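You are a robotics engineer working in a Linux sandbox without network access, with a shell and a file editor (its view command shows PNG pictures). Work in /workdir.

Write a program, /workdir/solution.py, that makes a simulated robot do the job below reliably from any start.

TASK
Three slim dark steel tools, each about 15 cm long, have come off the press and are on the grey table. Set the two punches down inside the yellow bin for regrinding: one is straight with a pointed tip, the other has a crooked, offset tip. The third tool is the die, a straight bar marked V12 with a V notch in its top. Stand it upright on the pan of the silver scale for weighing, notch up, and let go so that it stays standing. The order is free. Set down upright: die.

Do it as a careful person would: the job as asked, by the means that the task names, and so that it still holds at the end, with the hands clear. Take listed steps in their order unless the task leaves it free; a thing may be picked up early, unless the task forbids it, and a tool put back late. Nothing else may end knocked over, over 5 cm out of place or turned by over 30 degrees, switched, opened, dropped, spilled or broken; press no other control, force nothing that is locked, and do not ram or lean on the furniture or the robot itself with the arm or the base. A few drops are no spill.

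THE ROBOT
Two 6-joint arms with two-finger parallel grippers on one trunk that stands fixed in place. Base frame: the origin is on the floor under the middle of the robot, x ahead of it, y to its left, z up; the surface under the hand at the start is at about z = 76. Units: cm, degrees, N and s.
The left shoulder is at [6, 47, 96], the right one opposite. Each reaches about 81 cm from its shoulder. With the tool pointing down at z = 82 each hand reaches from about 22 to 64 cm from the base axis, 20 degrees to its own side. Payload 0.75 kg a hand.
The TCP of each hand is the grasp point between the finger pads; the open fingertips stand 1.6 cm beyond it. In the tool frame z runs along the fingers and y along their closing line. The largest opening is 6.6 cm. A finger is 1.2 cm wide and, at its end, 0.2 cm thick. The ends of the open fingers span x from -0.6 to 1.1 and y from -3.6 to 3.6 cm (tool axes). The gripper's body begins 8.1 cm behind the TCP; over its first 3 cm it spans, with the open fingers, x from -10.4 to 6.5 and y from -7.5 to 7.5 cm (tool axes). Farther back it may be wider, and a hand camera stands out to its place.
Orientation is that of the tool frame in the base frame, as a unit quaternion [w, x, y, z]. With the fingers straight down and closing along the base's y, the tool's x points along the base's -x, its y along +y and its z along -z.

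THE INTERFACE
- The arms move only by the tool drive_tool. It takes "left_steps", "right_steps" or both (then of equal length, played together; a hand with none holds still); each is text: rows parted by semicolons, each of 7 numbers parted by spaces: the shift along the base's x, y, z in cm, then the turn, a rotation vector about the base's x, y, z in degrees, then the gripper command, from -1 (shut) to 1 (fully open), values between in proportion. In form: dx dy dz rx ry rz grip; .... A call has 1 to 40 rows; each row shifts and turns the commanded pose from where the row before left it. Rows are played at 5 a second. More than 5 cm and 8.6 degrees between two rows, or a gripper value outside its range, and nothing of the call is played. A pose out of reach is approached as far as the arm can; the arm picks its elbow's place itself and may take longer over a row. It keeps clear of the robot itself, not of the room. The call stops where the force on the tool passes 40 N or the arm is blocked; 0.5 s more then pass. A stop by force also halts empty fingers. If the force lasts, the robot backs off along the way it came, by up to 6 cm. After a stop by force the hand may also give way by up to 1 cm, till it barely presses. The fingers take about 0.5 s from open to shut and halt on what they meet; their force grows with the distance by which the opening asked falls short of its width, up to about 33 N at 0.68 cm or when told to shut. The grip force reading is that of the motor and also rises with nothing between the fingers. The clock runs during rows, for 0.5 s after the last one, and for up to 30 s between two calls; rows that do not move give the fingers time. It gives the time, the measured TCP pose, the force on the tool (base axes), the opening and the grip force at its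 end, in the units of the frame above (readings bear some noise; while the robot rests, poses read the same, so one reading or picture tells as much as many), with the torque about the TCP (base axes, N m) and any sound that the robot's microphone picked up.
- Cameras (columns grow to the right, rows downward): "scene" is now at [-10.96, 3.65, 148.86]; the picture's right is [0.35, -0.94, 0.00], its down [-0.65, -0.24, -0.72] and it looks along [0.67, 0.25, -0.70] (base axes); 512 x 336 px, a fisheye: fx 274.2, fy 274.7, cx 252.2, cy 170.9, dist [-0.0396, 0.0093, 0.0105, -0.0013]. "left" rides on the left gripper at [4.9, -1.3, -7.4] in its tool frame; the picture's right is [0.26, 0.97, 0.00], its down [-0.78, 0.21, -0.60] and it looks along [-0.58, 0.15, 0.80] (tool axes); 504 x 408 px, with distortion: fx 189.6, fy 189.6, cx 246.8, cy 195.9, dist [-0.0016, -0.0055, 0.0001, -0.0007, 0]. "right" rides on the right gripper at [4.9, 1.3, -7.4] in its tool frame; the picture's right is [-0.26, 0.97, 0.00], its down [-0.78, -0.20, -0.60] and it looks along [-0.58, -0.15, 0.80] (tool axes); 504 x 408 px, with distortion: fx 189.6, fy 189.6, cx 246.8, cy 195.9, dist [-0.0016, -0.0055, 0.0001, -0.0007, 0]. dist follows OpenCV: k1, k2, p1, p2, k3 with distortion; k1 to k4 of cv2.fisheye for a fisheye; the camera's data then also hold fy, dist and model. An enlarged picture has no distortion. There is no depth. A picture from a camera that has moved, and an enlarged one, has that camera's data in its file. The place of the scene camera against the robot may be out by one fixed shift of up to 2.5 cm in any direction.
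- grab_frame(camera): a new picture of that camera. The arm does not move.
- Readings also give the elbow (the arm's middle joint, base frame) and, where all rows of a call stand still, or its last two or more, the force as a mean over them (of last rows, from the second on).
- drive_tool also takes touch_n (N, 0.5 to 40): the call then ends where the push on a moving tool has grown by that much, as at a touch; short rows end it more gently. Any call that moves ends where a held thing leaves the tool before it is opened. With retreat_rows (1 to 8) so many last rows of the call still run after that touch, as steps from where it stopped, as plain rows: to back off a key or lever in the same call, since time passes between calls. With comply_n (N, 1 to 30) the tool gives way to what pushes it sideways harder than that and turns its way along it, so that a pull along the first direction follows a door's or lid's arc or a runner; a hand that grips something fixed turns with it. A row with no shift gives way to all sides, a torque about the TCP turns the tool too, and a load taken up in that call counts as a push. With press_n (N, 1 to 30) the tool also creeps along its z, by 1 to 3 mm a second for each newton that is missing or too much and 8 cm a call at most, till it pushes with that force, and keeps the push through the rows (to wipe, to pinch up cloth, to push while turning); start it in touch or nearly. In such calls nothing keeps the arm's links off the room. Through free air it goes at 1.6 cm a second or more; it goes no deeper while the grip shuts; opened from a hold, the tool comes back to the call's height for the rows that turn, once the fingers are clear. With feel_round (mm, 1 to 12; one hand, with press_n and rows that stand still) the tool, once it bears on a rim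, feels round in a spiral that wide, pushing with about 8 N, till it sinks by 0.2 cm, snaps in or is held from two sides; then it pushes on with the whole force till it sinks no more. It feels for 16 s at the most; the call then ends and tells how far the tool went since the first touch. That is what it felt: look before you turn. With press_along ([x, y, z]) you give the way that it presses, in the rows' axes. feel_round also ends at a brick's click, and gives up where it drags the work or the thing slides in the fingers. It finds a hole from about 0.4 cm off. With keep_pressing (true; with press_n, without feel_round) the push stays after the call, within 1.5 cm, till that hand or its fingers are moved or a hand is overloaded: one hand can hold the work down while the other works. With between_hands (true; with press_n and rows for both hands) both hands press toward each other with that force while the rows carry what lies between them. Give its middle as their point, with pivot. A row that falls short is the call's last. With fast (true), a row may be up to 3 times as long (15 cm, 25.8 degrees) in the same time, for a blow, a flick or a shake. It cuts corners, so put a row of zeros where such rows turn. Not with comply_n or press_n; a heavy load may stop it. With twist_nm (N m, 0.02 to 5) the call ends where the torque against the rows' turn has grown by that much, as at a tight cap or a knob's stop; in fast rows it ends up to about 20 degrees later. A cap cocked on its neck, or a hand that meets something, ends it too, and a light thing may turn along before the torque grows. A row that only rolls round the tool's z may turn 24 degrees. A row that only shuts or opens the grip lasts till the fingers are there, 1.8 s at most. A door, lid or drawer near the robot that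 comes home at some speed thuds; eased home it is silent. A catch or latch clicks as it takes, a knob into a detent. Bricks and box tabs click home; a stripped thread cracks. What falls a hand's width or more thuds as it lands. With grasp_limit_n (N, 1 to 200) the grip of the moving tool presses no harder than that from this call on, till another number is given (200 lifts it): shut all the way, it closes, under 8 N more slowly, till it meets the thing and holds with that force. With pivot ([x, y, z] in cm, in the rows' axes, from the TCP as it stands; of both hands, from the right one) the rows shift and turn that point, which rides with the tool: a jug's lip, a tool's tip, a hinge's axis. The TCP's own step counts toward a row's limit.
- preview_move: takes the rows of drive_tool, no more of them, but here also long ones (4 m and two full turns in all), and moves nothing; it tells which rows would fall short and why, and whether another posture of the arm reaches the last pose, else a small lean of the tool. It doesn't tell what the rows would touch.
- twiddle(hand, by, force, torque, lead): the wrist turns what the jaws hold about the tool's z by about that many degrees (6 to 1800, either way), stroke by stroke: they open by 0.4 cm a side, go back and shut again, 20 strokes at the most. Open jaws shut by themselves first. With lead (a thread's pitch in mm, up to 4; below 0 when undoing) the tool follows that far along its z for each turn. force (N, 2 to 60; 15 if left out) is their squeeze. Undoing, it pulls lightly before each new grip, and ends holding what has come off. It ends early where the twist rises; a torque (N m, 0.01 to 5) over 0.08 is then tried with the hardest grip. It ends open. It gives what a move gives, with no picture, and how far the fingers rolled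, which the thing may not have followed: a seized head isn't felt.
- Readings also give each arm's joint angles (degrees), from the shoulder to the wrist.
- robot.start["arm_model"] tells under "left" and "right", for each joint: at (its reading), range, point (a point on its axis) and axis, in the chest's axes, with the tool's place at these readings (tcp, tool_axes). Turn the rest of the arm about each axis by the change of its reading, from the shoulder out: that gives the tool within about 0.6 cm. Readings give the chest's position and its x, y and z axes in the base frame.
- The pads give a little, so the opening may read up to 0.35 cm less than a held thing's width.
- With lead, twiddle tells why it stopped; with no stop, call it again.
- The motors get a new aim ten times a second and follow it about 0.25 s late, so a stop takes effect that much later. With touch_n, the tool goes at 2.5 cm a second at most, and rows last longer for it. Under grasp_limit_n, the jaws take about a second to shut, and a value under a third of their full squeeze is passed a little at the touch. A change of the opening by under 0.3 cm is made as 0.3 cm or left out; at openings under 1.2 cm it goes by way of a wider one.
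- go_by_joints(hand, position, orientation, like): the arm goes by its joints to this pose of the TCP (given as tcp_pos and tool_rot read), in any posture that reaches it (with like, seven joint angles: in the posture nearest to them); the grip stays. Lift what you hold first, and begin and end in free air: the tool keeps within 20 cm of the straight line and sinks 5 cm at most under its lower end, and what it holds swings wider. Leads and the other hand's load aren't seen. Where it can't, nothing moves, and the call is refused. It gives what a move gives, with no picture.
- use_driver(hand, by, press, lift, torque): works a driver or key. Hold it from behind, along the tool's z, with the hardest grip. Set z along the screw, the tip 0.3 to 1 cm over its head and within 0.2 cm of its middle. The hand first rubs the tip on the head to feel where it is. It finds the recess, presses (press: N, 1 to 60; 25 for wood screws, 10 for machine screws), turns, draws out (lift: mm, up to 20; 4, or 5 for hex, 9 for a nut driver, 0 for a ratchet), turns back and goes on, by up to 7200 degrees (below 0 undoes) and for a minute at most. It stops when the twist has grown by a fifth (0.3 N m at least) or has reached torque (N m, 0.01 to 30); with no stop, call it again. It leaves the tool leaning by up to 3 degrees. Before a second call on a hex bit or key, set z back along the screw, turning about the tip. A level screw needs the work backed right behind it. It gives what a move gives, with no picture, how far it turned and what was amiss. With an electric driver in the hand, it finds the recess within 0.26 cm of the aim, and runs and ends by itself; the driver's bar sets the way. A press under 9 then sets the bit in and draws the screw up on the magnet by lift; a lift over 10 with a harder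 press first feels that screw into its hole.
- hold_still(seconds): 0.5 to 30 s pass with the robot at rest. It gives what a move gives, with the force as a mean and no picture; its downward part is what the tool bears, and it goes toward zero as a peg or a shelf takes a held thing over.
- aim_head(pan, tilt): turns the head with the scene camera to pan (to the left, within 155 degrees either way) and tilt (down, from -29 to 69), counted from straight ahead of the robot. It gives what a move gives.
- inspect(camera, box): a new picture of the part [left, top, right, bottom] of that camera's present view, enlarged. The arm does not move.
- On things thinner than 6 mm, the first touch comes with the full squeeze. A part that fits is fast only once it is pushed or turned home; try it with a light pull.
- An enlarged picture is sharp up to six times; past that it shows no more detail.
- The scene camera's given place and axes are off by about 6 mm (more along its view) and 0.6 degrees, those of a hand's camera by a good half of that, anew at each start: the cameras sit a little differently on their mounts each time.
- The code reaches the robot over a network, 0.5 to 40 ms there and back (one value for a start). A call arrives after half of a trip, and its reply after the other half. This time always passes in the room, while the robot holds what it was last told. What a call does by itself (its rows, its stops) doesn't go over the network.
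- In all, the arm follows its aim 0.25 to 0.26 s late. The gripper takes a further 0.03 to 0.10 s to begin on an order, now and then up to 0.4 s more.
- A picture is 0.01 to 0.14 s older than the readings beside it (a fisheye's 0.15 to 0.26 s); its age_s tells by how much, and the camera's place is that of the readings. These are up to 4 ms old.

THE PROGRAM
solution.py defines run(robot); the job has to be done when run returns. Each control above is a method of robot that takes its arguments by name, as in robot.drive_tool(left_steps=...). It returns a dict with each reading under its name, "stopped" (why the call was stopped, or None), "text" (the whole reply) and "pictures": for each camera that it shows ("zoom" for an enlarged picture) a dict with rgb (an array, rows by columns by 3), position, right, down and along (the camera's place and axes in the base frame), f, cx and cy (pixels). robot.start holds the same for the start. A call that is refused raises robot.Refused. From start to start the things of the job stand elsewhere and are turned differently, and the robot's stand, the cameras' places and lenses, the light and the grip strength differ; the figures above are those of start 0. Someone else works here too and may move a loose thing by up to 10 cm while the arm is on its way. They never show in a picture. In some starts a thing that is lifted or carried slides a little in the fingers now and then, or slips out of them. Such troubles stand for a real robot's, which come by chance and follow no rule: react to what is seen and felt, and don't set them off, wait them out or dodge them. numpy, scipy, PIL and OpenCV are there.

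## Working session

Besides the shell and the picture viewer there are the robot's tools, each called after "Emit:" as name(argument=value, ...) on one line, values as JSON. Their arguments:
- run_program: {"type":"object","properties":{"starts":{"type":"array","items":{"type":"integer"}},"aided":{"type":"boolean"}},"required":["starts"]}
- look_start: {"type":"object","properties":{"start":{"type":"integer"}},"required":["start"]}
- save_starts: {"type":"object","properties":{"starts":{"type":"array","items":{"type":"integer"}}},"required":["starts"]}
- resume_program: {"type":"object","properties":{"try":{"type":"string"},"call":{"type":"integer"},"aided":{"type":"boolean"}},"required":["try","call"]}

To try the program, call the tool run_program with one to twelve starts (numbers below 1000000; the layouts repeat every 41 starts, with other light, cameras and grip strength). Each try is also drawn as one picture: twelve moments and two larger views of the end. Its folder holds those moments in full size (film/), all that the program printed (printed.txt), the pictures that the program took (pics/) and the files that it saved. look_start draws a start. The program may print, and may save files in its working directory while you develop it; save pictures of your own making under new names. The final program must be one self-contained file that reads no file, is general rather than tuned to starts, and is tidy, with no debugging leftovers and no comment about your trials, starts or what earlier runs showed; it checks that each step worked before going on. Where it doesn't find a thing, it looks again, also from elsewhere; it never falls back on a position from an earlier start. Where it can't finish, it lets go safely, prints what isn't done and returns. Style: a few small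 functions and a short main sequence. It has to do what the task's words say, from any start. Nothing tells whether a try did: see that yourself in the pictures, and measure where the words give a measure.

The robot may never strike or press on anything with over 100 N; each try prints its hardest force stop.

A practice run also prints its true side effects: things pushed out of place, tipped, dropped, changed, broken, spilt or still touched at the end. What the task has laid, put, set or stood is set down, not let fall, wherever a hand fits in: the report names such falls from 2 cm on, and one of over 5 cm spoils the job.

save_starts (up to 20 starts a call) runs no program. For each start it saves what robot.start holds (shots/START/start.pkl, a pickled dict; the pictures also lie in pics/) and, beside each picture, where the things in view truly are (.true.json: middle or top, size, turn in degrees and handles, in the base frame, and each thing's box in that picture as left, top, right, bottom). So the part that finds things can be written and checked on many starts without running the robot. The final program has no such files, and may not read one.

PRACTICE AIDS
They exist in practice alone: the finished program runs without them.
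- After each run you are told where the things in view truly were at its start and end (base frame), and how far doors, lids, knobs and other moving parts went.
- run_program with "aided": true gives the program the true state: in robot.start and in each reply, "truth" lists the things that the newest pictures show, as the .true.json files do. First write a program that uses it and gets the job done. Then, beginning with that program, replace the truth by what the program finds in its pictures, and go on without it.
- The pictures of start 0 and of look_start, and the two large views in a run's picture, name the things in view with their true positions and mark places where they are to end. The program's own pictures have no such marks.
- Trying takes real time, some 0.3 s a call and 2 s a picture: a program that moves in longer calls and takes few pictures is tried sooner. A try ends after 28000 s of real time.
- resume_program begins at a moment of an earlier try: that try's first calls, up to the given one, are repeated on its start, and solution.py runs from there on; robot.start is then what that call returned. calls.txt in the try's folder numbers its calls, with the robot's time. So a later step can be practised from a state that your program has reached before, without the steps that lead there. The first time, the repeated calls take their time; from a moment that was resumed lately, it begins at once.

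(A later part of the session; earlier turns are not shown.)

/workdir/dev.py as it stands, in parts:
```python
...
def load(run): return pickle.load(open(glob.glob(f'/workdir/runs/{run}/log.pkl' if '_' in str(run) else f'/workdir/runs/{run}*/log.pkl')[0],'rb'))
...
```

Emit:
run_program(starts=[3,6,8,10,11,13,15,20], aided=true)

```text
start 3: the program ran to its end; ended at 271 s after 200 calls; force stops 2, the hardest at 40 N; side effects: none; picture: runs/014_start3/film.png
truly, at the start (base frame, cm): straight punch middle [36.0, 31.0, 76.7], turned -90.0 degrees; parts bin middle [35.3, 8.6, 82.2], turned -96.0 degrees; offset punch middle [31.5, -14.0, 76.7], turned -171.0 degrees; bending die middle [39.3, -24.3, 83.5], turned 11.0 degrees; parts scale pan top [64.8, -15.0, 77.8], turned -90.0 degrees; bend key middle [54.5, -35.0, 84.3], slid to -0.0 (shut 0.0, open 0.5); parts scale tare button middle [54.4, -20.5, 77.9], slid to -0.0 (shut 0.0, open 0.2); control switch middle [63.2, -35.0, 84.7], turned to 45.0 degrees (shut -45.0, open 45.0); parts scale middle [63.0, -15.0, 76.9], turned -90.0 degrees; microfibre cloth middle [35.7, -49.2, 76.3], its own corners [[24.8, -37.9, 76.3], [24.3, -59.4, 76.4], [45.9, -60.0, 76.3], [46.5, -38.6, 76.4]], 100% lying open
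truly, at the end (base frame, cm): straight punch middle [33.4, 9.0, 77.1], turned 68.0 degrees; parts bin middle [35.3, 8.6, 82.2], turned -96.0 degrees; offset punch middle [35.8, 5.2, 77.1], turned -93.0 degrees; bending die middle [65.8, -13.6, 85.3], turned 142.0 degrees; parts scale pan top [64.8, -15.0, 77.8], turned -90.0 degrees; microfibre cloth middle [35.7, -49.2, 76.3], its own corners [[24.8, -37.9, 76.3], [24.3, -59.4, 76.4], [45.9, -60.0, 76.3], [46.5, -38.6, 76.4]], 100% lying open; belt stop key middle [54.5, -49.0, 84.3], slid to -0.0 (shut 0.0, open 0.5); belt run key middle [54.5, -42.0, 84.3], slid to -0.0 (shut 0.0, open 0.5); counter reset key middle [54.5, -56.0, 84.3], slid to -0.0 (shut 0.0, open 0.5); bend key middle [54.5, -35.0, 84.3], slid to -0.0 (shut 0.0, open 0.5); back gauge switch middle [59.0, -61.3, 84.7], turned to -45.0 degrees (shut -45.0, open 45.0); angle dial middle [63.2, -43.5, 84.7], turned to -50.0 degrees (shut -50.0, open 50.0); angle bracket middle [56.8, 42.0, 78.7], turned -87.0 degrees; regrip switch middle [63.2, -52.0, 84.7], turned to -45.0 degrees (shut -45.0, open 45.0); channel bracket middle [57.0, 56.0, 77.5], turned -93.0 degrees; control switch middle [63.2, -35.0, 84.7], turned to 45.0 degrees (shut -45.0, open 45.0)
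truly, parts that move: bend key slides from 0 (shut) to 5 (open) mm: -0 at the start, -0 to -0 on the way, -0 at the end; parts scale tare button slides from 0 (shut) to 2 (open) mm: -0 at the start, -0 to -0 on the way, -0 at the end; control switch turns from -45 (shut) to 45 (open) degrees: 45 at the start, 45 to 45 on the way, 45 at the end; belt stop key slides from 0 (shut) to 5 (open) mm: -0 at the start, -0 to -0 on the way, -0 at the end; angle dial turns from -50 (shut) to 50 (open) degrees: -50 at the start, -50 to -50 on the way, -50 at the end; belt run key slides from 0 (shut) to 5 (open) mm: -0 at the start, -0 to -0 on the way, -0 at the end; counter reset key slides from 0 (shut) to 5 (open) mm: -0 at the start, -0 to -0 on the way, -0 at the end; back gauge switch turns from -45 (shut) to 45 (open) degrees: -45 at the start, -45 to -45 on the way, -45 at the end
the die is not where it was
the offset punch has been moved

start 6: the program ran to its end; ended at 261 s after 176 calls; force stops 0; side effects: none; picture: runs/014_start6/film.png
truly, at the start (base frame, cm): straight punch middle [36.0, 26.0, 76.7], turned -90.0 degrees; parts bin middle [33.7, 1.3, 82.2], turned 104.0 degrees; offset punch middle [31.5, -19.0, 76.7], turned -171.0 degrees; bending die middle [44.4, -23.7, 83.5], turned -20.0 degrees; parts scale pan top [64.8, -20.0, 77.8], turned -90.0 degrees; bend key middle [54.5, -40.0, 84.3], slid to -0.0 (shut 0.0, open 0.5); parts scale tare button middle [54.4, -25.5, 77.9], slid to -0.0 (shut 0.0, open 0.2); belt run key middle [54.5, -47.0, 84.3], slid to -0.0 (shut 0.0, open 0.5); control switch middle [63.2, -40.0, 84.7], turned to 45.0 degrees (shut -45.0, open 45.0); parts scale middle [63.0, -20.0,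 76.9], turned -90.0 degrees; belt stop key middle [54.5, -54.0, 84.3], slid to -0.0 (shut 0.0, open 0.5); angle dial middle [63.2, -48.5, 84.7], turned to -50.0 degrees (shut -50.0, open 50.0); microfibre cloth middle [35.7, -54.2, 76.3], its own corners [[24.8, -42.9, 76.3], [24.3, -64.4, 76.4], [45.9, -65.0, 76.3], [46.5, -43.6, 76.4]], 100% lying open
truly, at the end (base frame, cm): straight punch middle [33.5, 1.6, 77.1], turned -122.0 degrees; parts bin middle [33.7, 1.3, 82.2], turned 104.0 degrees; offset punch middle [33.8, -2.6, 77.1], turned -97.0 degrees; bending die middle [64.2, -19.0, 85.3], turned -52.0 degrees; parts scale pan top [64.8, -20.0, 77.8], turned -90.0 degrees; microfibre cloth middle [35.7, -54.2, 76.3], its own corners [[24.8, -42.9, 76.3], [24.3, -64.4, 76.4], [45.9, -65.0, 76.3], [46.5, -43.6, 76.4]], 100% lying open; belt run key middle [54.5, -47.0, 84.3], slid to -0.0 (shut 0.0, open 0.5); belt stop key middle [54.5, -54.0, 84.3], slid to -0.0 (shut 0.0, open 0.5); bend key middle [54.5, -40.0, 84.3], slid to -0.0 (shut 0.0, open 0.5); counter reset key middle [54.5, -61.0, 84.3], slid to -0.0 (shut 0.0, open 0.5); channel bracket middle [57.0, 51.0, 77.5], turned -93.0 degrees; angle dial middle [63.2, -48.5, 84.7], turned to -50.0 degrees (shut -50.0, open 50.0); angle bracket middle [56.8, 37.0, 78.7], turned -87.0 degrees; control switch middle [63.2, -40.0, 84.7], turned to 45.0 degrees (shut -45.0, open 45.0); regrip switch middle [63.2, -57.0, 84.7], turned to -45.0 degrees (shut -45.0, open 45.0); back gauge switch middle [59.0, -66.3, 84.7], turned to -45.0 degrees (shut -45.0, open 45.0)
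truly, parts that move: bend key slides from 0 (shut) to 5 (open) mm: -0 at the start, -0 to -0 on the way, -0 at the end; parts scale tare button slides from 0 (shut) to 2 (open) mm: -0 at the start, -0 to -0 on the way, -0 at the end; belt run key slides from 0 (shut) to 5 (open) mm: -0 at the start, -0 to -0 on the way, -0 at the end; control switch turns from -45 (shut) to 45 (open) degrees: 45 at the start, 45 to 45 on the way, 45 at the end; belt stop key slides from 0 (shut) to 5 (open) mm: -0 at the start, -0 to -0 on the way, -0 at the end; angle dial turns from -50 (shut) to 50 (open) degrees: -50 at the start, -50 to -50 on the way, -50 at the end; regrip switch turns from -45 (shut) to 45 (open) degrees: -45 at the start, -45 to -45 on the way, -45 at the end; back gauge switch turns from -45 (shut) to 45 (open) degrees: -45 at the start, -45 to -45 on the way, -45 at the end
the straight punch has been moved
the straight punch has been moved

start 8: the program ran to its end; ended at 245 s after 162 calls; force stops 0; side effects: none; picture: runs/014_start8/film.png
truly, at the start (base frame, cm): straight punch middle [36.0, 36.0, 76.7], turned -90.0 degrees; parts bin middle [32.3, 13.2, 82.2], turned -13.0 degrees; offset punch middle [31.5, -9.0, 76.7], turned -171.0 degrees; bending die middle [35.5, -22.5, 83.5], turned -100.0 degrees; parts scale pan top [64.8, -10.0, 77.8], turned -90.0 degrees; parts scale tare button middle [54.4, -15.5, 77.9], slid to -0.0 (shut 0.0, open 0.2); bend key middle [54.5, -30.0, 84.3], slid to -0.0 (shut 0.0, open 0.5); gauge slider middle [70.7, 19.6, 92.0], slid to 0.0 (shut 0.0, open 9.8)
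truly, at the end (base frame, cm): straight punch middle [31.3, 13.4, 77.1], turned -120.0 degrees; parts bin middle [32.3, 13.2, 82.2], turned -13.0 degrees; offset punch middle [35.3, 10.6, 77.1], turned -11.0 degrees; bending die middle [61.9, -12.4, 85.3], turned 131.0 degrees; parts scale pan top [64.8, -10.0, 77.8], turned -90.0 degrees; microfibre cloth middle [35.7, -44.2, 76.3], its own corners [[24.8, -32.9, 76.3], [24.3, -54.4, 76.4], [45.9, -55.0, 76.3], [46.4, -33.6, 76.4]], 100% lying open; belt stop key middle [54.5, -44.0, 84.3], slid to -0.0 (shut 0.0, open 0.5); counter reset key middle [54.5, -51.0, 84.3], slid to -0.0 (shut 0.0, open 0.5); back gauge switch middle [59.0, -56.3, 84.7], turned to -45.0 degrees (shut -45.0, open 45.0); angle bracket middle [56.8, 47.0, 78.7], turned -87.0 degrees; regrip switch middle [63.2, -47.0, 84.7], turned to -45.0 degrees (shut -45.0, open 45.0); channel bracket middle [57.0, 61.0, 77.5], turned -93.0 degrees; angle dial middle [63.2, -38.5, 84.7], turned to -50.0 degrees (shut -50.0, open 50.0); control switch middle [63.2, -30.0, 84.7], turned to 45.0 degrees (shut -45.0, open 45.0); sanding block middle [65.0, 35.5, 77.5], turned -2.0 degrees
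truly, parts that move: parts scale tare button slides from 0 (shut) to 2 (open) mm: -0 at the start, -0 to -0 on the way, -0 at the end; bend key slides from 0 (shut) to 5 (open) mm: -0 at the start, -0 to -0 on the way, -0 at the end; gauge slider slides from 0 (shut) to 98 (open) mm: 0 at the start, 0 to 0 on the way, 0 at the end; control switch turns from -45 (shut) to 45 (open) degrees: 45 at the start, 45 to 45 on the way, 45 at the end; angle dial turns from -50 (shut) to 50 (open) degrees: -50 at the start, -50 to -50 on the way, -50 at the end; belt stop key slides from 0 (shut) to 5 (open) mm: -0 at the start, -0 to -0 on the way, -0 at the end; belt run key slides from 0 (shut) to 5 (open) mm: -0 at the start, -0 to -0 on the way, -0 at the end; counter reset key slides from 0 (shut) to 5 (open) mm: -0 at the start, -0 to -0 on the way, -0 at the end

start 10: the program ran to its end; ended at 251 s after 175 calls; force stops 0; side effects: none; picture: runs/014_start10/film.png
truly, at the start (base frame, cm): straight punch middle [36.0, 31.0, 76.7], turned -90.0 degrees; parts bin middle [34.5, 13.1, 82.2], turned -88.0 degrees; offset punch middle [31.5, -14.0, 76.7], turned -171.0 degrees; bending die middle [42.3, -16.0, 83.5], turned 105.0 degrees; parts scale pan top [64.8, -15.0, 77.8], turned -90.0 degrees; parts scale tare button middle [54.4, -20.5, 77.9], slid to -0.0 (shut 0.0, open 0.2)
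truly, at the end (base frame, cm): straight punch middle [33.8, 12.7, 77.1], turned 60.0 degrees; parts bin middle [34.5, 13.1, 82.2], turned -88.0 degrees; offset punch middle [32.9, 9.0, 77.1], turned -118.0 degrees; bending die middle [65.7, -15.3, 85.3], turned 131.0 degrees; parts scale pan top [64.8, -15.0, 77.8], turned -90.0 degrees; microfibre cloth middle [35.7, -49.2, 76.3], its own corners [[24.8, -37.9, 76.3], [24.3, -59.4, 76.4], [45.9, -60.0, 76.3], [46.4, -38.6, 76.4]], 100% lying open; belt stop key middle [54.5, -49.0, 84.3], slid to -0.0 (shut 0.0, open 0.5); belt run key middle [54.5, -42.0, 84.3], slid to -0.0 (shut 0.0, open 0.5); counter reset key middle [54.5, -56.0, 84.3], slid to -0.0 (shut 0.0, open 0.5); bend key middle [54.5, -35.0, 84.3], slid to -0.0 (shut 0.0, open 0.5); back gauge switch middle [59.0, -61.3, 84.7], turned to -45.0 degrees (shut -45.0, open 45.0); angle dial middle [63.2, -43.5, 84.7], turned to -50.0 degrees (shut -50.0, open 50.0); regrip switch middle [63.2, -52.0, 84.7], turned to -45.0 degrees (shut -45.0, open 45.0); angle bracket middle [56.8, 42.0, 78.7], turned -87.0 degrees; channel bracket middle [57.0, 56.0, 77.5], turned -93.0 degrees; control switch middle [63.2, -35.0, 84.7], turned to 45.0 degrees (shut -45.0, open 45.0)
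truly, parts that move: parts scale tare button slides from 0 (shut) to 2 (open) mm: -0 at the start, -0 to -0 on the way, -0 at the end; bend key slides from 0 (shut) to 5 (open) mm: -0 at the start, -0 to -0 on the way, -0 at the end; control switch turns from -45 (shut) to 45 (open) degrees: 45 at the start, 45 to 45 on the way, 45 at the end; belt run key slides from 0 (shut) to 5 (open) mm: -0 at the start, -0 to -0 on the way, -0 at the end; belt stop key slides from 0 (shut) to 5 (open) mm: -0 at the start, -0 to -0 on the way, -0 at the end; angle dial turns from -50 (shut) to 50 (open) degrees: -50 at the start, -50 to -50 on the way, -50 at the end; counter reset key slides from 0 (shut) to 5 (open) mm: -0 at the start, -0 to -0 on the way, -0 at the end; regrip switch turns from -45 (shut) to 45 (open) degrees: -45 at the start, -45 to -45 on the way, -45 at the end
the straight punch is not down in the bin

start 11: the program ran to its end; ended at 273 s after 181 calls; force stops 0; side effects: none; picture: runs/014_start11/film.png
truly, at the start (base frame, cm): straight punch middle [36.0, 26.0, 76.7], turned -90.0 degrees; parts bin middle [36.0, 5.9, 82.2], turned 101.0 degrees; offset punch middle [31.5, -19.0, 76.7], turned -171.0 degrees; bending die middle [44.3, -20.0, 83.5], turned -164.0 degrees; parts scale pan top [64.8, -20.0, 77.8], turned -90.0 degrees; bend key middle [54.5, -40.0, 84.3], slid to -0.0 (shut 0.0, open 0.5); parts scale tare button middle [54.4, -25.5, 77.9], slid to -0.0 (shut 0.0, open 0.2); belt run key middle [54.5, -47.0, 84.3], slid to -0.0 (shut 0.0, open 0.5); control switch middle [63.2, -40.0, 84.7], turned to 45.0 degrees (shut -45.0, open 45.0); parts scale middle [63.0, -20.0, 76.9], turned -90.0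 degrees; angle dial middle [63.2, -48.5, 84.7], turned to -50.0 degrees (shut -50.0, open 50.0); microfibre cloth middle [35.7, -54.2, 76.3], its own corners [[24.8, -42.9, 76.3], [24.3, -64.4, 76.4], [45.9, -65.0, 76.3], [46.4, -43.6, 76.4]], 100% lying open
truly, at the end (base frame, cm): straight punch middle [35.9, 6.1, 77.1], turned 23.0 degrees; parts bin middle [35.0, 5.6, 82.2], turned 102.0 degrees; offset punch middle [34.3, 5.3, 78.6], turned -161.0 degrees; bending die middle [64.4, -17.6, 85.3], turned 129.0 degrees; parts scale pan top [64.8, -20.0, 77.8], turned -90.0 degrees; belt run key middle [54.5, -47.0, 84.3], slid to -0.0 (shut 0.0, open 0.5); microfibre cloth middle [35.7, -54.2, 76.3], its own corners [[24.8, -42.9, 76.3], [24.3, -64.4, 76.4], [45.9, -65.0, 76.3], [46.4, -43.6, 76.4]], 100% lying open; belt stop key middle [54.5, -54.0, 84.3], slid to -0.0 (shut 0.0, open 0.5); bend key middle [54.5, -40.0, 84.3], slid to -0.0 (shut 0.0, open 0.5); counter reset key middle [54.5, -61.0, 84.3], slid to -0.0 (shut 0.0, open 0.5); channel bracket middle [57.0, 51.0, 77.5], turned -93.0 degrees; angle bracket middle [56.8, 37.0, 78.7], turned -87.0 degrees; angle dial middle [63.2, -48.5, 84.7], turned to -50.0 degrees (shut -50.0, open 50.0); control switch middle [63.2, -40.0, 84.7], turned to 45.0 degrees (shut -45.0, open 45.0); regrip switch middle [63.2, -57.0, 84.7], turned to -45.0 degrees (shut -45.0, open 45.0); back gauge switch middle [59.0, -66.3, 84.7], turned to -45.0 degrees (shut -45.0, open 45.0)
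truly, parts that move: bend key slides from 0 (shut) to 5 (open) mm: -0 at the start, -0 to -0 on the way, -0 at the end; parts scale tare button slides from 0 (shut) to 2 (open) mm: -0 at the start, -0 to -0 on the way, -0 at the end; belt run key slides from 0 (shut) to 5 (open) mm: -0 at the start, -0 to -0 on the way, -0 at the end; control switch turns from -45 (shut) to 45 (open) degrees: 45 at the start, 45 to 45 on the way, 45 at the end; angle dial turns from -50 (shut) to 50 (open) degrees: -50 at the start, -50 to -50 on the way, -50 at the end; belt stop key slides from 0 (shut) to 5 (open) mm: -0 at the start, -0 to -0 on the way, -0 at the end; regrip switch turns from -45 (shut) to 45 (open) degrees: -45 at the start, -45 to -45 on the way, -45 at the end; gauge slider slides from 0 (shut) to 98 (open) mm: 0 at the start, 0 to 0 on the way, 0 at the end
the offset punch has been moved
the offset punch has been moved

start 13: the program ran to its end; ended at 335 s after 226 calls; force stops 1, the hardest at 40 N; side effects: none; picture: runs/014_start13/film.png
truly, at the start (base frame, cm): straight punch middle [36.0, 31.0, 76.7], turned -90.0 degrees; parts bin middle [41.8, 7.8, 82.2], turned -8.0 degrees; offset punch middle [31.5, -14.0, 76.7], turned -171.0 degrees; bending die middle [46.1, -19.7, 83.5], turned 0.0 degrees; parts scale pan top [64.8, -15.0, 77.8], turned -90.0 degrees; bend key middle [54.5, -35.0, 84.3], slid to -0.0 (shut 0.0, open 0.5)
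truly, at the end (base frame, cm): straight punch middle [40.3, 6.4, 77.1], turned -142.0 degrees; parts bin middle [41.8, 7.8, 82.2], turned -8.0 degrees; offset punch middle [45.0, 5.1, 77.1], turned -32.0 degrees; bending die middle [60.6, -16.7, 85.3], turned -60.0 degrees; parts scale pan top [64.8, -15.0, 77.8], turned -90.0 degrees; microfibre cloth middle [35.7, -49.2, 76.3], its own corners [[24.8, -37.9, 76.3], [24.3, -59.4, 76.4], [45.9, -60.0, 76.3], [46.4, -38.6, 76.4]], 100% lying open; belt stop key middle [54.5, -49.0, 84.3], slid to -0.0 (shut 0.0, open 0.5); counter reset key middle [54.5, -56.0, 84.3], slid to -0.0 (shut 0.0, open 0.5); bend key middle [54.5, -35.0, 84.3], slid to -0.0 (shut 0.0, open 0.5); back gauge switch middle [59.0, -61.3, 84.7], turned to -45.0 degrees (shut -45.0, open 45.0); angle bracket middle [56.8, 42.0, 78.7], turned -87.0 degrees; channel bracket middle [57.0, 56.0, 77.5], turned -93.0 degrees; angle dial middle [63.2, -43.5, 84.7], turned to -50.0 degrees (shut -50.0, open 50.0); regrip switch middle [63.2, -52.0, 84.7], turned to -45.0 degrees (shut -45.0, open 45.0); control switch middle [63.2, -35.0, 84.7], turned to 45.0 degrees (shut -45.0, open 45.0); channel bracket middle [57.0, 70.0, 77.5], turned -85.0 degrees
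truly, parts that move: bend key slides from 0 (shut) to 5 (open) mm: -0 at the start, -0 to -0 on the way, -0 at the end; control switch turns from -45 (shut) to 45 (open) degrees: 45 at the start, 45 to 45 on the way, 45 at the end; parts scale tare button slides from 0 (shut) to 2 (open) mm: -0 at the start, -0 to -0 on the way, -0 at the end; belt run key slides from 0 (shut) to 5 (open) mm: -0 at the start, -0 to -0 on the way, -0 at the end; belt stop key slides from 0 (shut) to 5 (open) mm: -0 at the start, -0 to -0 on the way, -0 at the end; angle dial turns from -50 (shut) to 50 (open) degrees: -50 at the start, -50 to -50 on the way, -50 at the end; counter reset key slides from 0 (shut) to 5 (open) mm: -0 at the start, -0 to -0 on the way, -0 at the end; regrip switch turns from -45 (shut) to 45 (open) degrees: -45 at the start, -45 to -45 on the way, -45 at the end
the straight punch left the fingers

start 15: the program ran to its end; ended at 226 s after 164 calls; force stops 0; side effects: none; picture: runs/014_start15/film.png
truly, at the start (base frame, cm): straight punch middle [36.0, 36.0, 76.7], turned -90.0 degrees; parts bin middle [39.9, 12.8, 82.2], turned -97.0 degrees; offset punch middle [31.5, -9.0, 76.7], turned -171.0 degrees; bending die middle [46.5, -17.8, 83.5], turned 161.0 degrees; parts scale pan top [64.8, -10.0, 77.8], turned -90.0 degrees; parts scale tare button middle [54.4, -15.5, 77.9], slid to -0.0 (shut 0.0, open 0.2)
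truly, at the end (base frame, cm): straight punch middle [39.5, 14.3, 77.1], turned 58.0 degrees; parts bin middle [39.9, 12.8, 82.2], turned -97.0 degrees; offset punch middle [39.4, 9.9, 77.1], turned -99.0 degrees; bending die middle [60.7, -10.0, 85.3], turned 111.0 degrees; microfibre cloth middle [35.7, -44.2, 76.3], its own corners [[24.8, -32.9, 76.3], [24.3, -54.4, 76.4], [45.9, -55.0, 76.3], [46.4, -33.6, 76.4]], 100% lying open; belt stop key middle [54.5, -44.0, 84.3], slid to -0.0 (shut 0.0, open 0.5); counter reset key middle [54.5, -51.0, 84.3], slid to -0.0 (shut 0.0, open 0.5); belt run key middle [54.5, -37.0, 84.3], slid to -0.0 (shut 0.0, open 0.5); back gauge switch middle [59.0, -56.3, 84.7], turned to -45.0 degrees (shut -45.0, open 45.0); regrip switch middle [63.2, -47.0, 84.7], turned to -45.0 degrees (shut -45.0, open 45.0); angle bracket middle [56.8, 47.0, 78.7], turned -87.0 degrees; angle dial middle [63.2, -38.5, 84.7], turned to -50.0 degrees (shut -50.0, open 50.0); channel bracket middle [57.0, 61.0, 77.5], turned -93.0 degrees; control switch middle [63.2, -30.0, 84.7], turned to 45.0 degrees (shut -45.0, open 45.0); emergency stop middle [69.8, -55.8, 86.0], slid to 0.0 (shut 0.0, open 0.8)
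truly, parts that move: parts scale tare button slides from 0 (shut) to 2 (open) mm: -0 at the start, -0 to -0 on the way, -0 at the end; gauge slider slides from 0 (shut) to 98 (open) mm: 0 at the start, 0 to 0 on the way, 0 at the end; control switch turns from -45 (shut) to 45 (open) degrees: 45 at the start, 45 to 45 on the way, 45 at the end; angle dial turns from -50 (shut) to 50 (open) degrees: -50 at the start, -50 to -50 on the way, -50 at the end; bend key slides from 0 (shut) to 5 (open) mm: -0 at the start, -0 to -0 on the way, -0 at the end; counter reset key slides from 0 (shut) to 5 (open) mm: -0 at the start, -0 to -0 on the way, -0 at the end; belt stop key slides from 0 (shut) to 5 (open) mm: -0 at the start, -0 to -0 on the way, -0 at the end; belt run key slides from 0 (shut) to 5 (open) mm: -0 at the start, -0 to -0 on the way, -0 at the end

start 20: the program ran to its end; ended at 273 s after 176 calls; force stops 0; side effects: none; picture: runs/014_start20/film.png
truly, at the start (base frame, cm): straight punch middle [36.0, 31.0, 76.7], turned -90.0 degrees; parts bin middle [32.5, 6.0, 82.2], turned 83.0 degrees; offset punch middle [31.5, -14.0, 76.7], turned -171.0 degrees; bending die middle [47.0, -23.5, 83.5], turned 143.0 degrees; parts scale pan top [64.8, -15.0, 77.8], turned -90.0 degrees; parts scale tare button middle [54.4, -20.5, 77.9], slid to -0.0 (shut 0.0, open 0.2); bend key middle [54.5, -35.0, 84.3], slid to -0.0 (shut 0.0, open 0.5)
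truly, at the end (base frame, cm): straight punch middle [34.6, 4.8, 77.1], turned -17.0 degrees; parts bin middle [32.5, 6.0, 82.2], turned 83.0 degrees; offset punch middle [29.9, 8.7, 77.1], turned 114.0 degrees; bending die middle [65.2, -14.5, 85.3], turned 100.0 degrees; parts scale pan top [64.8, -15.0, 77.8], turned -90.0 degrees; microfibre cloth middle [35.7, -49.2, 76.3], its own corners [[24.8, -37.9, 76.3], [24.3, -59.4, 76.4], [45.9, -60.0, 76.3], [46.4, -38.6, 76.4]], 100% lying open; belt stop key middle [54.5, -49.0, 84.3], slid to -0.0 (shut 0.0, open 0.5); belt run key middle [54.5, -42.0, 84.3], slid to -0.0 (shut 0.0, open 0.5); counter reset key middle [54.5, -56.0, 84.3], slid to -0.0 (shut 0.0, open 0.5); bend key middle [54.5, -35.0, 84.3], slid to -0.0 (shut 0.0, open 0.5); angle bracket middle [56.8, 42.0, 78.7], turned -87.0 degrees; back gauge switch middle [59.0, -61.3, 84.7], turned to -45.0 degrees (shut -45.0, open 45.0); channel bracket middle [57.0, 56.0, 77.5], turned -93.0 degrees; angle dial middle [63.2, -43.5, 84.7], turned to -50.0 degrees (shut -50.0, open 50.0); regrip switch middle [63.2, -52.0, 84.7], turned to -45.0 degrees (shut -45.0, open 45.0); control switch middle [63.2, -35.0, 84.7], turned to 45.0 degrees (shut -45.0, open 45.0)
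truly, parts that move: parts scale tare button slides from 0 (shut) to 2 (open) mm: -0 at the start, -0 to -0 on the way, -0 at the end; bend key slides from 0 (shut) to 5 (open) mm: -0 at the start, -0 to -0 on the way, -0 at the end; control switch turns from -45 (shut) to 45 (open) degrees: 45 at the start, 45 to 45 on the way, 45 at the end; belt stop key slides from 0 (shut) to 5 (open) mm: -0 at the start, -0 to -0 on the way, -0 at the end; belt run key slides from 0 (shut) to 5 (open) mm: -0 at the start, -0 to -0 on the way, -0 at the end; angle dial turns from -50 (shut) to 50 (open) degrees: -50 at the start, -50 to -50 on the way, -50 at the end; regrip switch turns from -45 (shut) to 45 (open) degrees: -45 at the start, -45 to -45 on the way, -45 at the end; back gauge switch turns from -45 (shut) to 45 (open) degrees: -45 at the start, -45 to -45 on the way, -45 at the end
the die is not where it was
```

```bash
cd /workdir; for s in 3 13; do echo "== $s"; grep -B3 -A2 STOP runs/014_start$s/dbg.txt | grep -v '  orient' | cut -c1-250; done; echo; for s in 3 20; do echo "== $s"; grep -v '  orient' runs/014_start$s/dbg.txt | grep -v '^\[.*\]     [lr] ' | cut -c1-220 | sed -n '3p;6,16p'; done; echo == 13; grep -B6 -A12 "left the" runs/014_start13/dbg.txt | grep -v '  orient' | cut -c1-220 | head -24
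```

```text
== 3
[ 72  92.6] look_at_load 0.83 0.52 [0.65, 0.76, 0.7] die at [ 64.7 -16.1  89.3] az 43 lean 12.6 low 81.81 ax [12.3  2.2] | TRUE [64.4, -15.3, 89.4] yaw 133.0 tilt 12 low 81.6 [ 0.7 -1.  -0.6 -1.6  2.2  4. ] [-0.4  0.9  0.1 -1.3  1.6  0.4] 2.1s
[ 72  92.6] >> carry_to_pan  right left
[ 73  96.8]     r 6 d [ -0.9   0.2   1.1   2.6 -12.4   7.5] at [ 64.8 -14.5  91. ] q [ 66.  34.  30. -39.] F [-18.  -8.  -1.] w 1.48 31.2 STOP stopped in row 4 (right hand): the force on the tool passed its limit at 40 N (the reading 
[ 74  99.0]     r 7 d [-0.7 -0.1  5.1  1.3 -7.3  5.4] at [ 64.2 -14.4  90.9] q [ 68.  43.  30. -54.] F [-7. -2. -1.] w 1.48 32.3 STOP stopped in row 7 (right hand): the force on the tool passed its limit at 40 N (the reading 
[ 75 101.8]     r 11 d [-0.2 -0.3  5.2  1.8 -3.9 -0.5] at [ 63.9 -14.7  91. ] q [ 69.  42.  30. -53.] F [ 32.  13. -18.] w 1.48 32.5  
[ 76 103.0]     l 3 d [0. 0. 0. 0. 0. 0.] at [ 47.7   3.5 101.1] q [74.  1. 43. -1.] F [-4.  3. -2.] w 6.59 0.1  
--
[119 150.3] look_at True 0.77 [0.77] straight punch at [35.9 30.5 76.8] az 90 lean 90.0 low 76.00 | TRUE [36.0, 31.0, 76.7] yaw -90.0 tilt 90 low 76.0 [ 0.  -0.   0.7 -0.5  1.1  0.9] 0.8s
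[120 152.7]     l 5 d [-0.1 -0.4 -3.  -0.7 -0.5 -0.3] at [36.  33.7 79.5] q [ 131.   36.   33. -109.] F [4. 1. 7.] w 5.38 0.1  
[121 156.2]     l 20 d [ 0.   0.  -2.9  0.   0.   0. ] at [35.8 33.7 77.7] q [ 131.   38.   31. -112.] F [-4.  0. -1.] w 5.38 0.1 STOP stopped in row 15 (left hand): the force on the tool changed by as much as was asked; the  
[122 157.6]     l 3 d [0. 0. 0. 0. 0. 0.] at [35.7 33.6 77.7] q [ 131.   39.   31. -112.] F [ 2. -2.  1.] w 2.34 31.9  
[123 159.7]     l 8 d [0.  0.  5.5 0.  0.  0. ] at [34.9 33.8 82. ] q [ 131.   30.   40. -102.] F [ -2.  -0. -16.] w 2.34 31.7  
--
[167 220.6] look_at True 0.60 [0.79] offset punch at [ 25.5 -15.3  76.7] az -92 lean 90.0 low 75.99 | TRUE [25.9, -14.4, 76.7] yaw 152.0 tilt 90 low 76.0 [-0.1  0.1  0.6  0.2  1.7  0.7] 0.9s
[168 222.9]     l 4 d [ 0.   0.1 -2.3  0.1  0.4  0.3] at [ 25.2 -11.4  79.6] q [ 71.  16.  35. -35.] F [ 2. -5.  5.] w 5.38 0.1  
[169 226.5]     l 20 d [ 0.  0. -3.  0.  0.  0.] at [ 25.2 -11.3  77.5] q [ 71.  17.  33. -36.] F [ 3. -8. -0.] w 5.38 0.0 STOP stopped in row 15 (left hand): the force on the tool changed by as much as was asked; the  
[170 227.8]     l 3 d [0. 0. 0. 0. 0. 0.] at [ 25.1 -11.2  77.5] q [ 71.  17.  34. -36.] F [-0. -2. -0.] w 2.77 32.2  
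[171 230.0]     l 8 d [0.  0.  5.5 0.  0.  0. ] at [ 24.6 -10.2  80. ] q [ 71.  15.  40. -33.] F [ -1.  -0. -14.] w 2.77 32.3  
== 13
[114 130.3] look_at True 0.74 [0.75] straight punch at [36.3 31.5 76.8] az 90 lean 90.0 low 76.00 | TRUE [36.0, 31.0, 76.7] yaw -90.0 tilt 90 low 76.0 [-0.1  0.  -0.3  2.1 -1.4 -4.2] 0.8s
[115 132.5]     l 4 d [ 0.2 -0.2 -2.5  0.7 -0.5  1.1] at [36.5 34.8 80.5] q [ 130.   38.   38. -108.] F [3. 2. 6.] w 5.41 0.0  
[116 136.8]     l 20 d [ 0.   0.  -2.9  0.   0.   0. ] at [36.3 34.8 78.2] q [ 130.   42.   35. -113.] F [ 1. -0. -3.] w 5.41 0.5 STOP stopped in row 19 (left hand): the force on the tool changed by as much as was asked; the  
[117 138.2]     l 3 d [0. 0. 0. 0. 0. 0.] at [36.3 34.9 78.2] q [ 130.   41.   35. -112.] F [ 1. -1. -1.] w 2.28 32.8  
[118 140.3]     l 8 d [0.  0.  5.5 0.  0.  0. ] at [35.6 35.  82.6] q [ 129.   33.   44. -101.] F [ -1.   0. -15.] w 2.28 32.8  
[118 140.3] >> lay_in_bin  left
[119 142.9]     l 40 d [ -4.6 -16.6  18.7   8.    2.3  26.3] at [35.8 34.9 88.9] q [126.  28.  54. -94.] F [-0.  1.  2.] w 0.0 26.1 STOP stopped in row 4 (left hand): the held thing left the tool; the commanded pose is now the  
[119 142.9] !! TROUBLE the straight punch left the fingers
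[119 142.9] >> punch_in_bin  straight punch
--
[144 180.3] look_at True 0.75 [0.78] straight punch at [33.4 31.7 76.8] az 92 lean 90.0 low 76.00 | TRUE [32.9, 31.2, 76.7] yaw -57.0 tilt 90 low 76.0 [-0.2 -0.  -0.4  2.2 -1.4 -4.3] 0.9s
[145 182.6]     l 4 d [ 0.4  0.3 -2.7 -0.1  0.2  0.9] at [33.3 35.1 80.4] q [ 139.   55.   38. -126.] F [1. 0. 6.] w 5.37 0.1  
[146 186.4]     l 18 d [ 0.   0.  -2.6  0.   0.   0. ] at [33.3 35.2 78.3] q [ 139.   60.   36. -132.] F [ 1. -2. -3.] w 5.41 1.5 STOP stopped in row 16 (left hand): the force on the tool changed by as much as was asked; the  
[147 187.8]     l 3 d [0. 0. 0. 0. 0. 0.] at [33.3 35.2 78.3] q [ 139.   59.   36. -131.] F [-3.  1.  1.] w 2.28 33.0  
[148 189.9]     l 8 d [0.  0.  5.5 0.  0.  0. ] at [32.6 35.2 83. ] q [ 138.   46.   43. -115.] F [ -2.   1. -14.] w 2.28 32.8  
--
[186 256.2] look_at True 0.70 [0.7] offset punch at [ 31.9 -13.5  76.7] az -88 lean 90.0 low 76.00 | TRUE [31.5, -14.0, 76.7] yaw -171.0 tilt 90 low 76.0 [-0.   0.   0.  -1.   1.5 -1.7] 0.9s
[187 258.5]     r 4 d [ 0.6 -0.1 -2.7  0.3  1.4  0.3] at [ 32.6 -17.8  79.5] q [127.  72.  32.  55.] F [-11.  -7.   7.] w 5.41 0.0  
[188 259.4]     r 2 d [ 0.3  0.4  0.1  0.5 -0.2 -0.1] at [ 33.1 -17.5  79.4] q [126.  72.  32.  55.] F [-10.  -6.   7.] w 5.41 0.1  
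[189 262.9]     r 17 d [ 0.   0.  -2.4  0.   0.   0. ] at [ 33.  -17.3  77.9] q [126.  77.  31.  49.] F [-3. -1.  0.] w 5.41 0.8 STOP stopped in row 15 (right hand): the force on the tool changed by as much as was asked; the 
[190 264.3]     r 3 d [0. 0. 0. 0. 0. 0.] at [ 33.  -17.3  77.9] q [126.  76.  31.  50.] F [-6. -3.  0.] w 1.77 33.0  
[191 266.4]     r 8 d [0.  0.  5.5 0.  0.  0. ] at [ 32.6 -17.7  81.9] q [125.  62.  35.  67.] F [  0.   2. -14.] w 1.77 32.8  
--
[193 279.5]     r 17 d [  5.9   8.9   0.   10.5 -17.7  68.9] at [ 42.5   7.8 101.1] q [ 49.  19.  55. -44.] F [-20. -24. -10.] w 1.77 32.9  
[197 279.5] look_at_load 0.77 0.69 [0.68, 0.71] offset punch at [44.   8.3 96.8] az 175 lean 11.3 low 89.33 ax [-6.6  9.1] | TRUE [43.9, 8.1, 97.1] yaw -98.0 tilt 11 low 89.3 [-0.   0.3 -0.4  0.4  1.3 -3.7] 1.4s
[198 282.6]     r 15 d [ -0.6  -7.1  -9.3  -4.7   7.4 -16.8] at [42.5  7.8 96.3] q [ 60.  24.  43. -51.] F [-15. -17.  -7.] w 1.77 32.8 STOP stopped in row 4 (right hand): the force on the tool passed its limit at 40 N (the reading 
[199 289.6]     r 32 d [ -0.7  -7.2  -4.5  -6.8   8.3 -16.8] at [41.9  0.9 93.4] q [ 79.  12.  38. -29.] F [2. 2. 4.] w 1.77 33.1  
[200 290.9]     r 4 d [-0.1 -0.2 -1.7 -0.7  1.3 -0.1] at [41.8  0.7 91.7] q [ 80.  14.  37. -30.] F [1. 2. 3.] w 1.77 32.5  

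== 3
[ 26   7.9] search_for True 0.75 die at [ 40.3 -24.3  83.5] az 106 lean 0.0 low 76.00 ax [-0. -0.] | TRUE [39.3, -24.3, 83.5] yaw 11.0 tilt 0 low 76.0 6.6s
[ 26   7.9] >> pick  right die  
[ 33  36.1] look_at False 0.50 [] die none [ 0.1  0.2 -0.1  3.3  3.4  1. ] 1.0s
[ 33  36.1] !! TROUBLE the die is not where it was
[ 33  36.1] >> die_on_pan  die
[ 36  45.8] search_for False 0.42 die none 1.0s
[ 45  45.8] search_for True 0.73 die at [ 39.7 -24.2  83.5] az -73 lean 0.0 low 76.00 ax [-0. -0.] | TRUE [39.3, -24.3, 83.5] yaw 11.0 tilt 0 low 76.0 7.7s
[ 45  45.8] >> pick  right die  
[ 51  65.0] look_at True 0.59 [0.68] die at [ 39.  -22.8  83.5] az -83 lean 0.0 low 76.00 ax [-0. -0.] | TRUE [39.3, -24.3, 83.5] yaw 11.0 tilt 0 low 76.0 [ 0.2  0.  -0.2  2.6  4.4  0.7] 0.9s
[ 56  67.8] look_at True 0.56 [0.68] die at [ 38.7 -23.4  83.5] az -87 lean 0.0 low 76.00 ax [-0. -0.] | TRUE [39.3, -24.3, 83.5] yaw 11.0 tilt 0 low 76.0 [0.  0.  0.6 2.1 3.8 0.6] 1.0s
[ 61  77.2] >> stand_on_pan  right
[ 61  77.2] >> carry_to_pan  right left
== 20
[ 26   8.8] search_for True 0.73 die at [ 47.4 -23.7  83.5] az 65 lean 0.0 low 76.00 ax [-0. -0.] | TRUE [47.0, -23.5, 83.5] yaw 143.0 tilt 0 low 76.0 8.2s
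[ 26   8.8] >> pick  right die  
[ 32  39.5] look_at True 0.71 [0.72] die at [ 46.4 -23.3  83.5] az 65 lean 0.0 low 76.00 ax [-0. -0.] | TRUE [47.0, -23.5, 83.5] yaw 143.0 tilt 0 low 76.0 [ 0.4 -0.2  0.6  1.6 -2.5 -0. ] 0.7s
[ 37  43.5] look_at True 0.83 [0.82] die at [ 46.3 -23.3  83.5] az 55 lean 0.0 low 76.00 ax [ 0. -0.] | TRUE [47.0, -23.5, 83.5] yaw 143.0 tilt 0 low 76.0 [ 0.2 -0.1  0.4  1.9 -2.1 -0.1] 0.7s
[ 41  51.0] >> stand_on_pan  right
[ 41  51.0] >> carry_to_pan  right left
[ 52  62.8] look_at_load 0.87 0.71 [0.78, 0.73, 0.69] die at [ 65.1 -15.2  90.1] az 8 lean 1.1 low 82.61 ax [0.2 1.1] | TRUE [65.1, -14.8, 90.2] yaw 100.0 tilt 1 low 82.7 [ 0.2 -1.1 -0.1 -0.3 -0.4  1.1] [-0.2  1.  -0.2  
[ 58  68.1] look_at_load 0.89 0.77 [0.78, 0.76, 0.7] die at [ 65.3 -14.8  87.2] az 8 lean 0.5 low 79.71 ax [-0.5  0.1] | TRUE [65.4, -14.5, 87.2] yaw 100.0 tilt 1 low 79.7 [ 0.2 -1.1  0.  -0.2  0.1  1.2] [-0.2  1.1 -0.1 
[ 64  71.9] look_at_load 0.86 0.78 [0.79, 0.74, 0.66] die at [ 65.1 -14.8  85.5] az 8 lean 0.0 low 78.02 ax [ 0. -0.] | TRUE [65.1, -14.5, 85.5] yaw 100.0 tilt 1 low 78.0 [ 0.3 -1.1  0.1 -0.1  0.3  1. ] [-0.3  1.1 -0.1  
[ 65  74.9] >> let_go right  
[ 67  79.4] >> die_on_pan  die
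[ 71  91.5] search_for True 0.76 die at [ 71.5 -16.8  79.6] az -12 lean 90.0 low 77.63 | TRUE [65.2, -14.5, 85.3] yaw 100.0 tilt 0 low 77.8 0.8s
== 13
[114 130.3] look_at True 0.74 [0.75] straight punch at [36.3 31.5 76.8] az 90 lean 90.0 low 76.00 | TRUE [36.0, 31.0, 76.7] yaw -90.0 tilt 90 low 76.0 [-0.1  0.  -0.3  2.1 -1.4 -4.2] 0.8s
[115 132.5]     l 4 d [ 0.2 -0.2 -2.5  0.7 -0.5  1.1] at [36.5 34.8 80.5] q [ 130.   38.   38. -108.] F [3. 2. 6.] w 5.41 0.0  
[116 136.8]     l 20 d [ 0.   0.  -2.9  0.   0.   0. ] at [36.3 34.8 78.2] q [ 130.   42.   35. -113.] F [ 1. -0. -3.] w 5.41 0.5 STOP stopped in row 19 (left hand): the force on the tool changed by as much as was asked;
[117 138.2]     l 3 d [0. 0. 0. 0. 0. 0.] at [36.3 34.9 78.2] q [ 130.   41.   35. -112.] F [ 1. -1. -1.] w 2.28 32.8  
[118 140.3]     l 8 d [0.  0.  5.5 0.  0.  0. ] at [35.6 35.  82.6] q [ 129.   33.   44. -101.] F [ -1.   0. -15.] w 2.28 32.8  
[118 140.3] >> lay_in_bin  left
[119 142.9]     l 40 d [ -4.6 -16.6  18.7   8.    2.3  26.3] at [35.8 34.9 88.9] q [126.  28.  54. -94.] F [-0.  1.  2.] w 0.0 26.1 STOP stopped in row 4 (left hand): the held thing left the tool; the commanded pose is n
[119 142.9] !! TROUBLE the straight punch left the fingers
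[119 142.9] >> punch_in_bin  straight punch
[120 144.4]     l 3 d [0. 0. 0. 0. 0. 0.] at [35.8 34.9 88.9] q [126.  28.  54. -94.] F [-4.  2. -0.] w 6.6 0.0  
[121 153.0]     l 40 d [  1.5 -21.9  12.5  11.5  16.7 141.6] at [ 37.4  13.1 101. ] q [ 70.   7.  89. 100.] F [-15.  13.  -5.] w 6.6 0.1  
[122 155.5]     l 10 d [ 3.3 -3.6 -1.6 -9.6  2.1 57.6] at [41.   9.4 99. ] q [ 74.   9.  70. 155.] F [ 11. -10.   5.] w 6.6 0.1  
[125 155.5] look_in_bin 0.0
[126 164.7]     l 40 d [  -9.3   35.2    7.6    6.    -8.9 -116.6] at [ 31.8  44.4 107.2] q [105.  -2.  95.   4.] F [12. -2.  7.] w 6.6 0.0  
[127 165.8]     l 3 d [0.1 2.5 0.  0.  0.  5.5] at [ 31.9  46.9 107.2] q [105.  -2.  95.   4.] F [11. -1.  5.] w 6.6 0.1  
[135 165.8] search_for True 0.80 straight punch at [32.8 31.5 76.7] az 93 lean 90.0 low 76.00 | TRUE [32.9, 31.2, 76.7] yaw -57.0 tilt 90 low 76.0 3.0s
[135 165.8] >> pick  left straight punch  
[136 171.6]     l 3 d [0. 0. 0. 0. 0. 0.] at [ 31.8  46.9 107.2] q [105.  -2.  95.   4.] F [11. -1.  5.] w 5.37 0.1  
[137 177.1]     l 25 d [  0.7 -12.  -16.6 -23.7 -16.9 -87. ] at [32.6 35.  91.2] q [ 135.   36.   52. -100.] F [3. 0. 6.] w 5.37 0.1  
```

```bash
cd /workdir && cat > t13.py <<'E'
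from rep import *
import sys
# when do loose things move without being held? prints bin moves
for run in sys.argv[1:]:
    L=load(run); last={}
    for i,(n,k,o) in enumerate(L):
        for t in o.get('truth') or []:
            if t['name'] in ('parts bin','parts scale'):
                c=np.r_[t['centre'],t['yaw']]
                if t['name'] in last and (abs(c-last[t['name']])>[.15,.15,.15,1.5]).any(): print(run,i,n,t['name'],last[t['name']],'->',c)
                last[t['name']]=c
E
python3 t13.py $(cd runs; ls -d 014_* 013_start0 013_start5 013_start9); echo == 10; grep -v '  orient' runs/014_start10/dbg.txt | grep -B14 -A8 "not down" | cut -c1-230 | head -30
```

```text
014_start11 112 drive_tool parts bin [ 36.    5.8  82.2 101. ] -> [ 35.    5.6  82.2 102. ]
== 10
[ 87 107.5]     l 5 d [ 0.3 -0.2 -3.  -1.1  0.9  0.3] at [35.7 34.9 80. ] q [ 131.   35.   36. -112.] F [-5.  0.  6.] w 5.4 0.0  
[ 88 111.7]     l 17 d [ 0.   0.  -2.5  0.   0.   0. ] at [35.9 34.9 77.8] q [ 131.   39.   33. -116.] F [-0.  1.  2.] w 5.4 0.1 STOP stopped in row 17 (left hand): the force on the tool changed by as much as was asked; the  
[ 89 113.0]     l 3 d [0. 0. 0. 0. 0. 0.] at [35.8 34.9 77.8] q [ 131.   38.   33. -116.] F [-2.  1. -0.] w 2.27 29.7  
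[ 90 115.1]     l 8 d [0.  0.  5.5 0.  0.  0. ] at [35.  35.1 82.2] q [ 130.   30.   42. -106.] F [ -3.  -1. -15.] w 2.27 29.8  
[ 90 115.1] >> lay_in_bin  left
[ 91 124.4]     l 40 d [ -0.9 -18.8  18.9   8.7 -13.8 -80.6] at [ 35.1  16.4 101.8] q [  80.    4.   88. -129.] F [-13.  13. -11.] w 2.27 29.5  
[ 92 125.5]     l 3 d [ 1.2 -1.3  0.  -0.  -2.8 -9.3] at [ 36.   15.2 101.6] q [  77.    2.   88. -137.] F [-13.  14.  -9.] w 2.27 29.9  
[ 96 125.5] look_at_load 0.73 0.60 [0.55, 0.7] straight punch at [34.5 15.7 96.5] az 88 lean 23.9 low 89.03 ax [23.2  1.7] | TRUE [34.2, 14.9, 97.2] yaw -1.0 tilt 159 low 89.6 [-0.2  0.  -0.5  0.8  0.7  0.9] 1.0s
[ 97 130.6]     l 16 d [-5.8 -2.8 -9.5 -1.   4.8  2.8] at [30.4 12.2 92.9] q [  92.    6.   72. -130.] F [ 3. -3.  4.] w 2.27 29.6  
[ 98 131.5]     l 2 d [-0.2  0.2 -1.   0.3  1.   0.1] at [30.1 12.3 91.9] q [  93.    6.   72. -130.] F [-1.  0.  1.] w 2.27 30.3  
[102 131.5] look_at_load 0.75 0.75 [0.55, 0.74] straight punch at [28.1 12.5 86.4] az 6 lean 28.9 low 79.15 | TRUE [27.9, 11.9, 87.6] yaw 1.0 tilt 154 low 80.2 [ 0.   0.2 -0.1  0.9  0.7  1. ] 1.6s
[103 140.1]     l 30 d [ 6.4 -0.5 -8.8 -0.4  0.4  2.2] at [35.9 12.2 82.7] q [  87.    8.   64. -136.] F [-13.  12.   1.] w 2.27 29.8  
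[104 141.0]     l 2 d [ 0.4 -0.3  0.3 -0.3 -0.7 -0. ] at [36.4 11.9 82.9] q [  86.    8.   64. -136.] F [-14.  13.  -2.] w 2.27 30.0  
[108 141.0] look_at_load 0.17 0.08 [0.17, 0.0] straight punch at [31.2 11.1 82.4] az 5 lean 88.3 low 81.32 | TRUE [32.8, 11.3, 80.4] yaw -1.0 tilt 114 low 76.5 [ 0.1  0.1 -0.4  0.1 -0.5  0.7] 0.9s
[108 141.0] !! TROUBLE the straight punch is not down in the bin
[108 141.0] >> lay_in_bin  left
[109 151.3]     l 40 d [ -2.7   3.1  18.5  12.6  -0.9 138.4] at [ 34.1  14.6 101.4] q [70.  2. 99.  8.] F [-11.  12. -10.] w 2.27 30.1  
[110 154.8]     l 14 d [-5.6 -2.9  0.   0.5  4.  26.2] at [ 28.7  11.6 100.2] q [74. 10. 97. 39.] F [ 11. -13.  -3.] w 2.27 29.9  
[114 154.8] look_at_load 0.54 0.57 [0.18, 0.66] straight punch at [31.5 11.5 94.5] az 178 lean 39.0 low 87.80 | TRUE [30.8, 11.0, 96.5] yaw 170.0 tilt 137 low 90.2 [-0.1  0.  -0.8 -1.4  0.1  1.7] 1.5s
[115 160.5]     l 17 d [  3.8   1.8 -10.9   0.1 -19.4   4.3] at [32.3 13.4 91.2] q [97. -5. 64. 47.] F [ 3. -2.  4.] w 2.27 29.9  
[116 161.8]     l 4 d [-0.   0.1 -1.9  1.5  0.9  0.6] at [32.3 13.7 89.2] q [98. -5. 63. 47.] F [ 2. -1.  3.] w 2.27 30.4  
[120 161.8] look_at_load 0.40 0.28 [0.4, 0.0] straight punch at [37.2 13.5 85.2] az -177 lean 57.3 low 80.04 | TRUE [35.5, 13.3, 86.3] yaw 171.0 tilt 118 low 82.0 [-0.  -0.1 -0.5 -1.5 -0.1  1.1] 1.5s
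[121 168.2]     l 20 d [-1.8 -0.3 -7.  -1.2  1.  -2.8] at [30.6 13.4 82.4] q [105.  -4.  50.  47.] F [ 4. -3.  5.] w 2.27 30.1  
```

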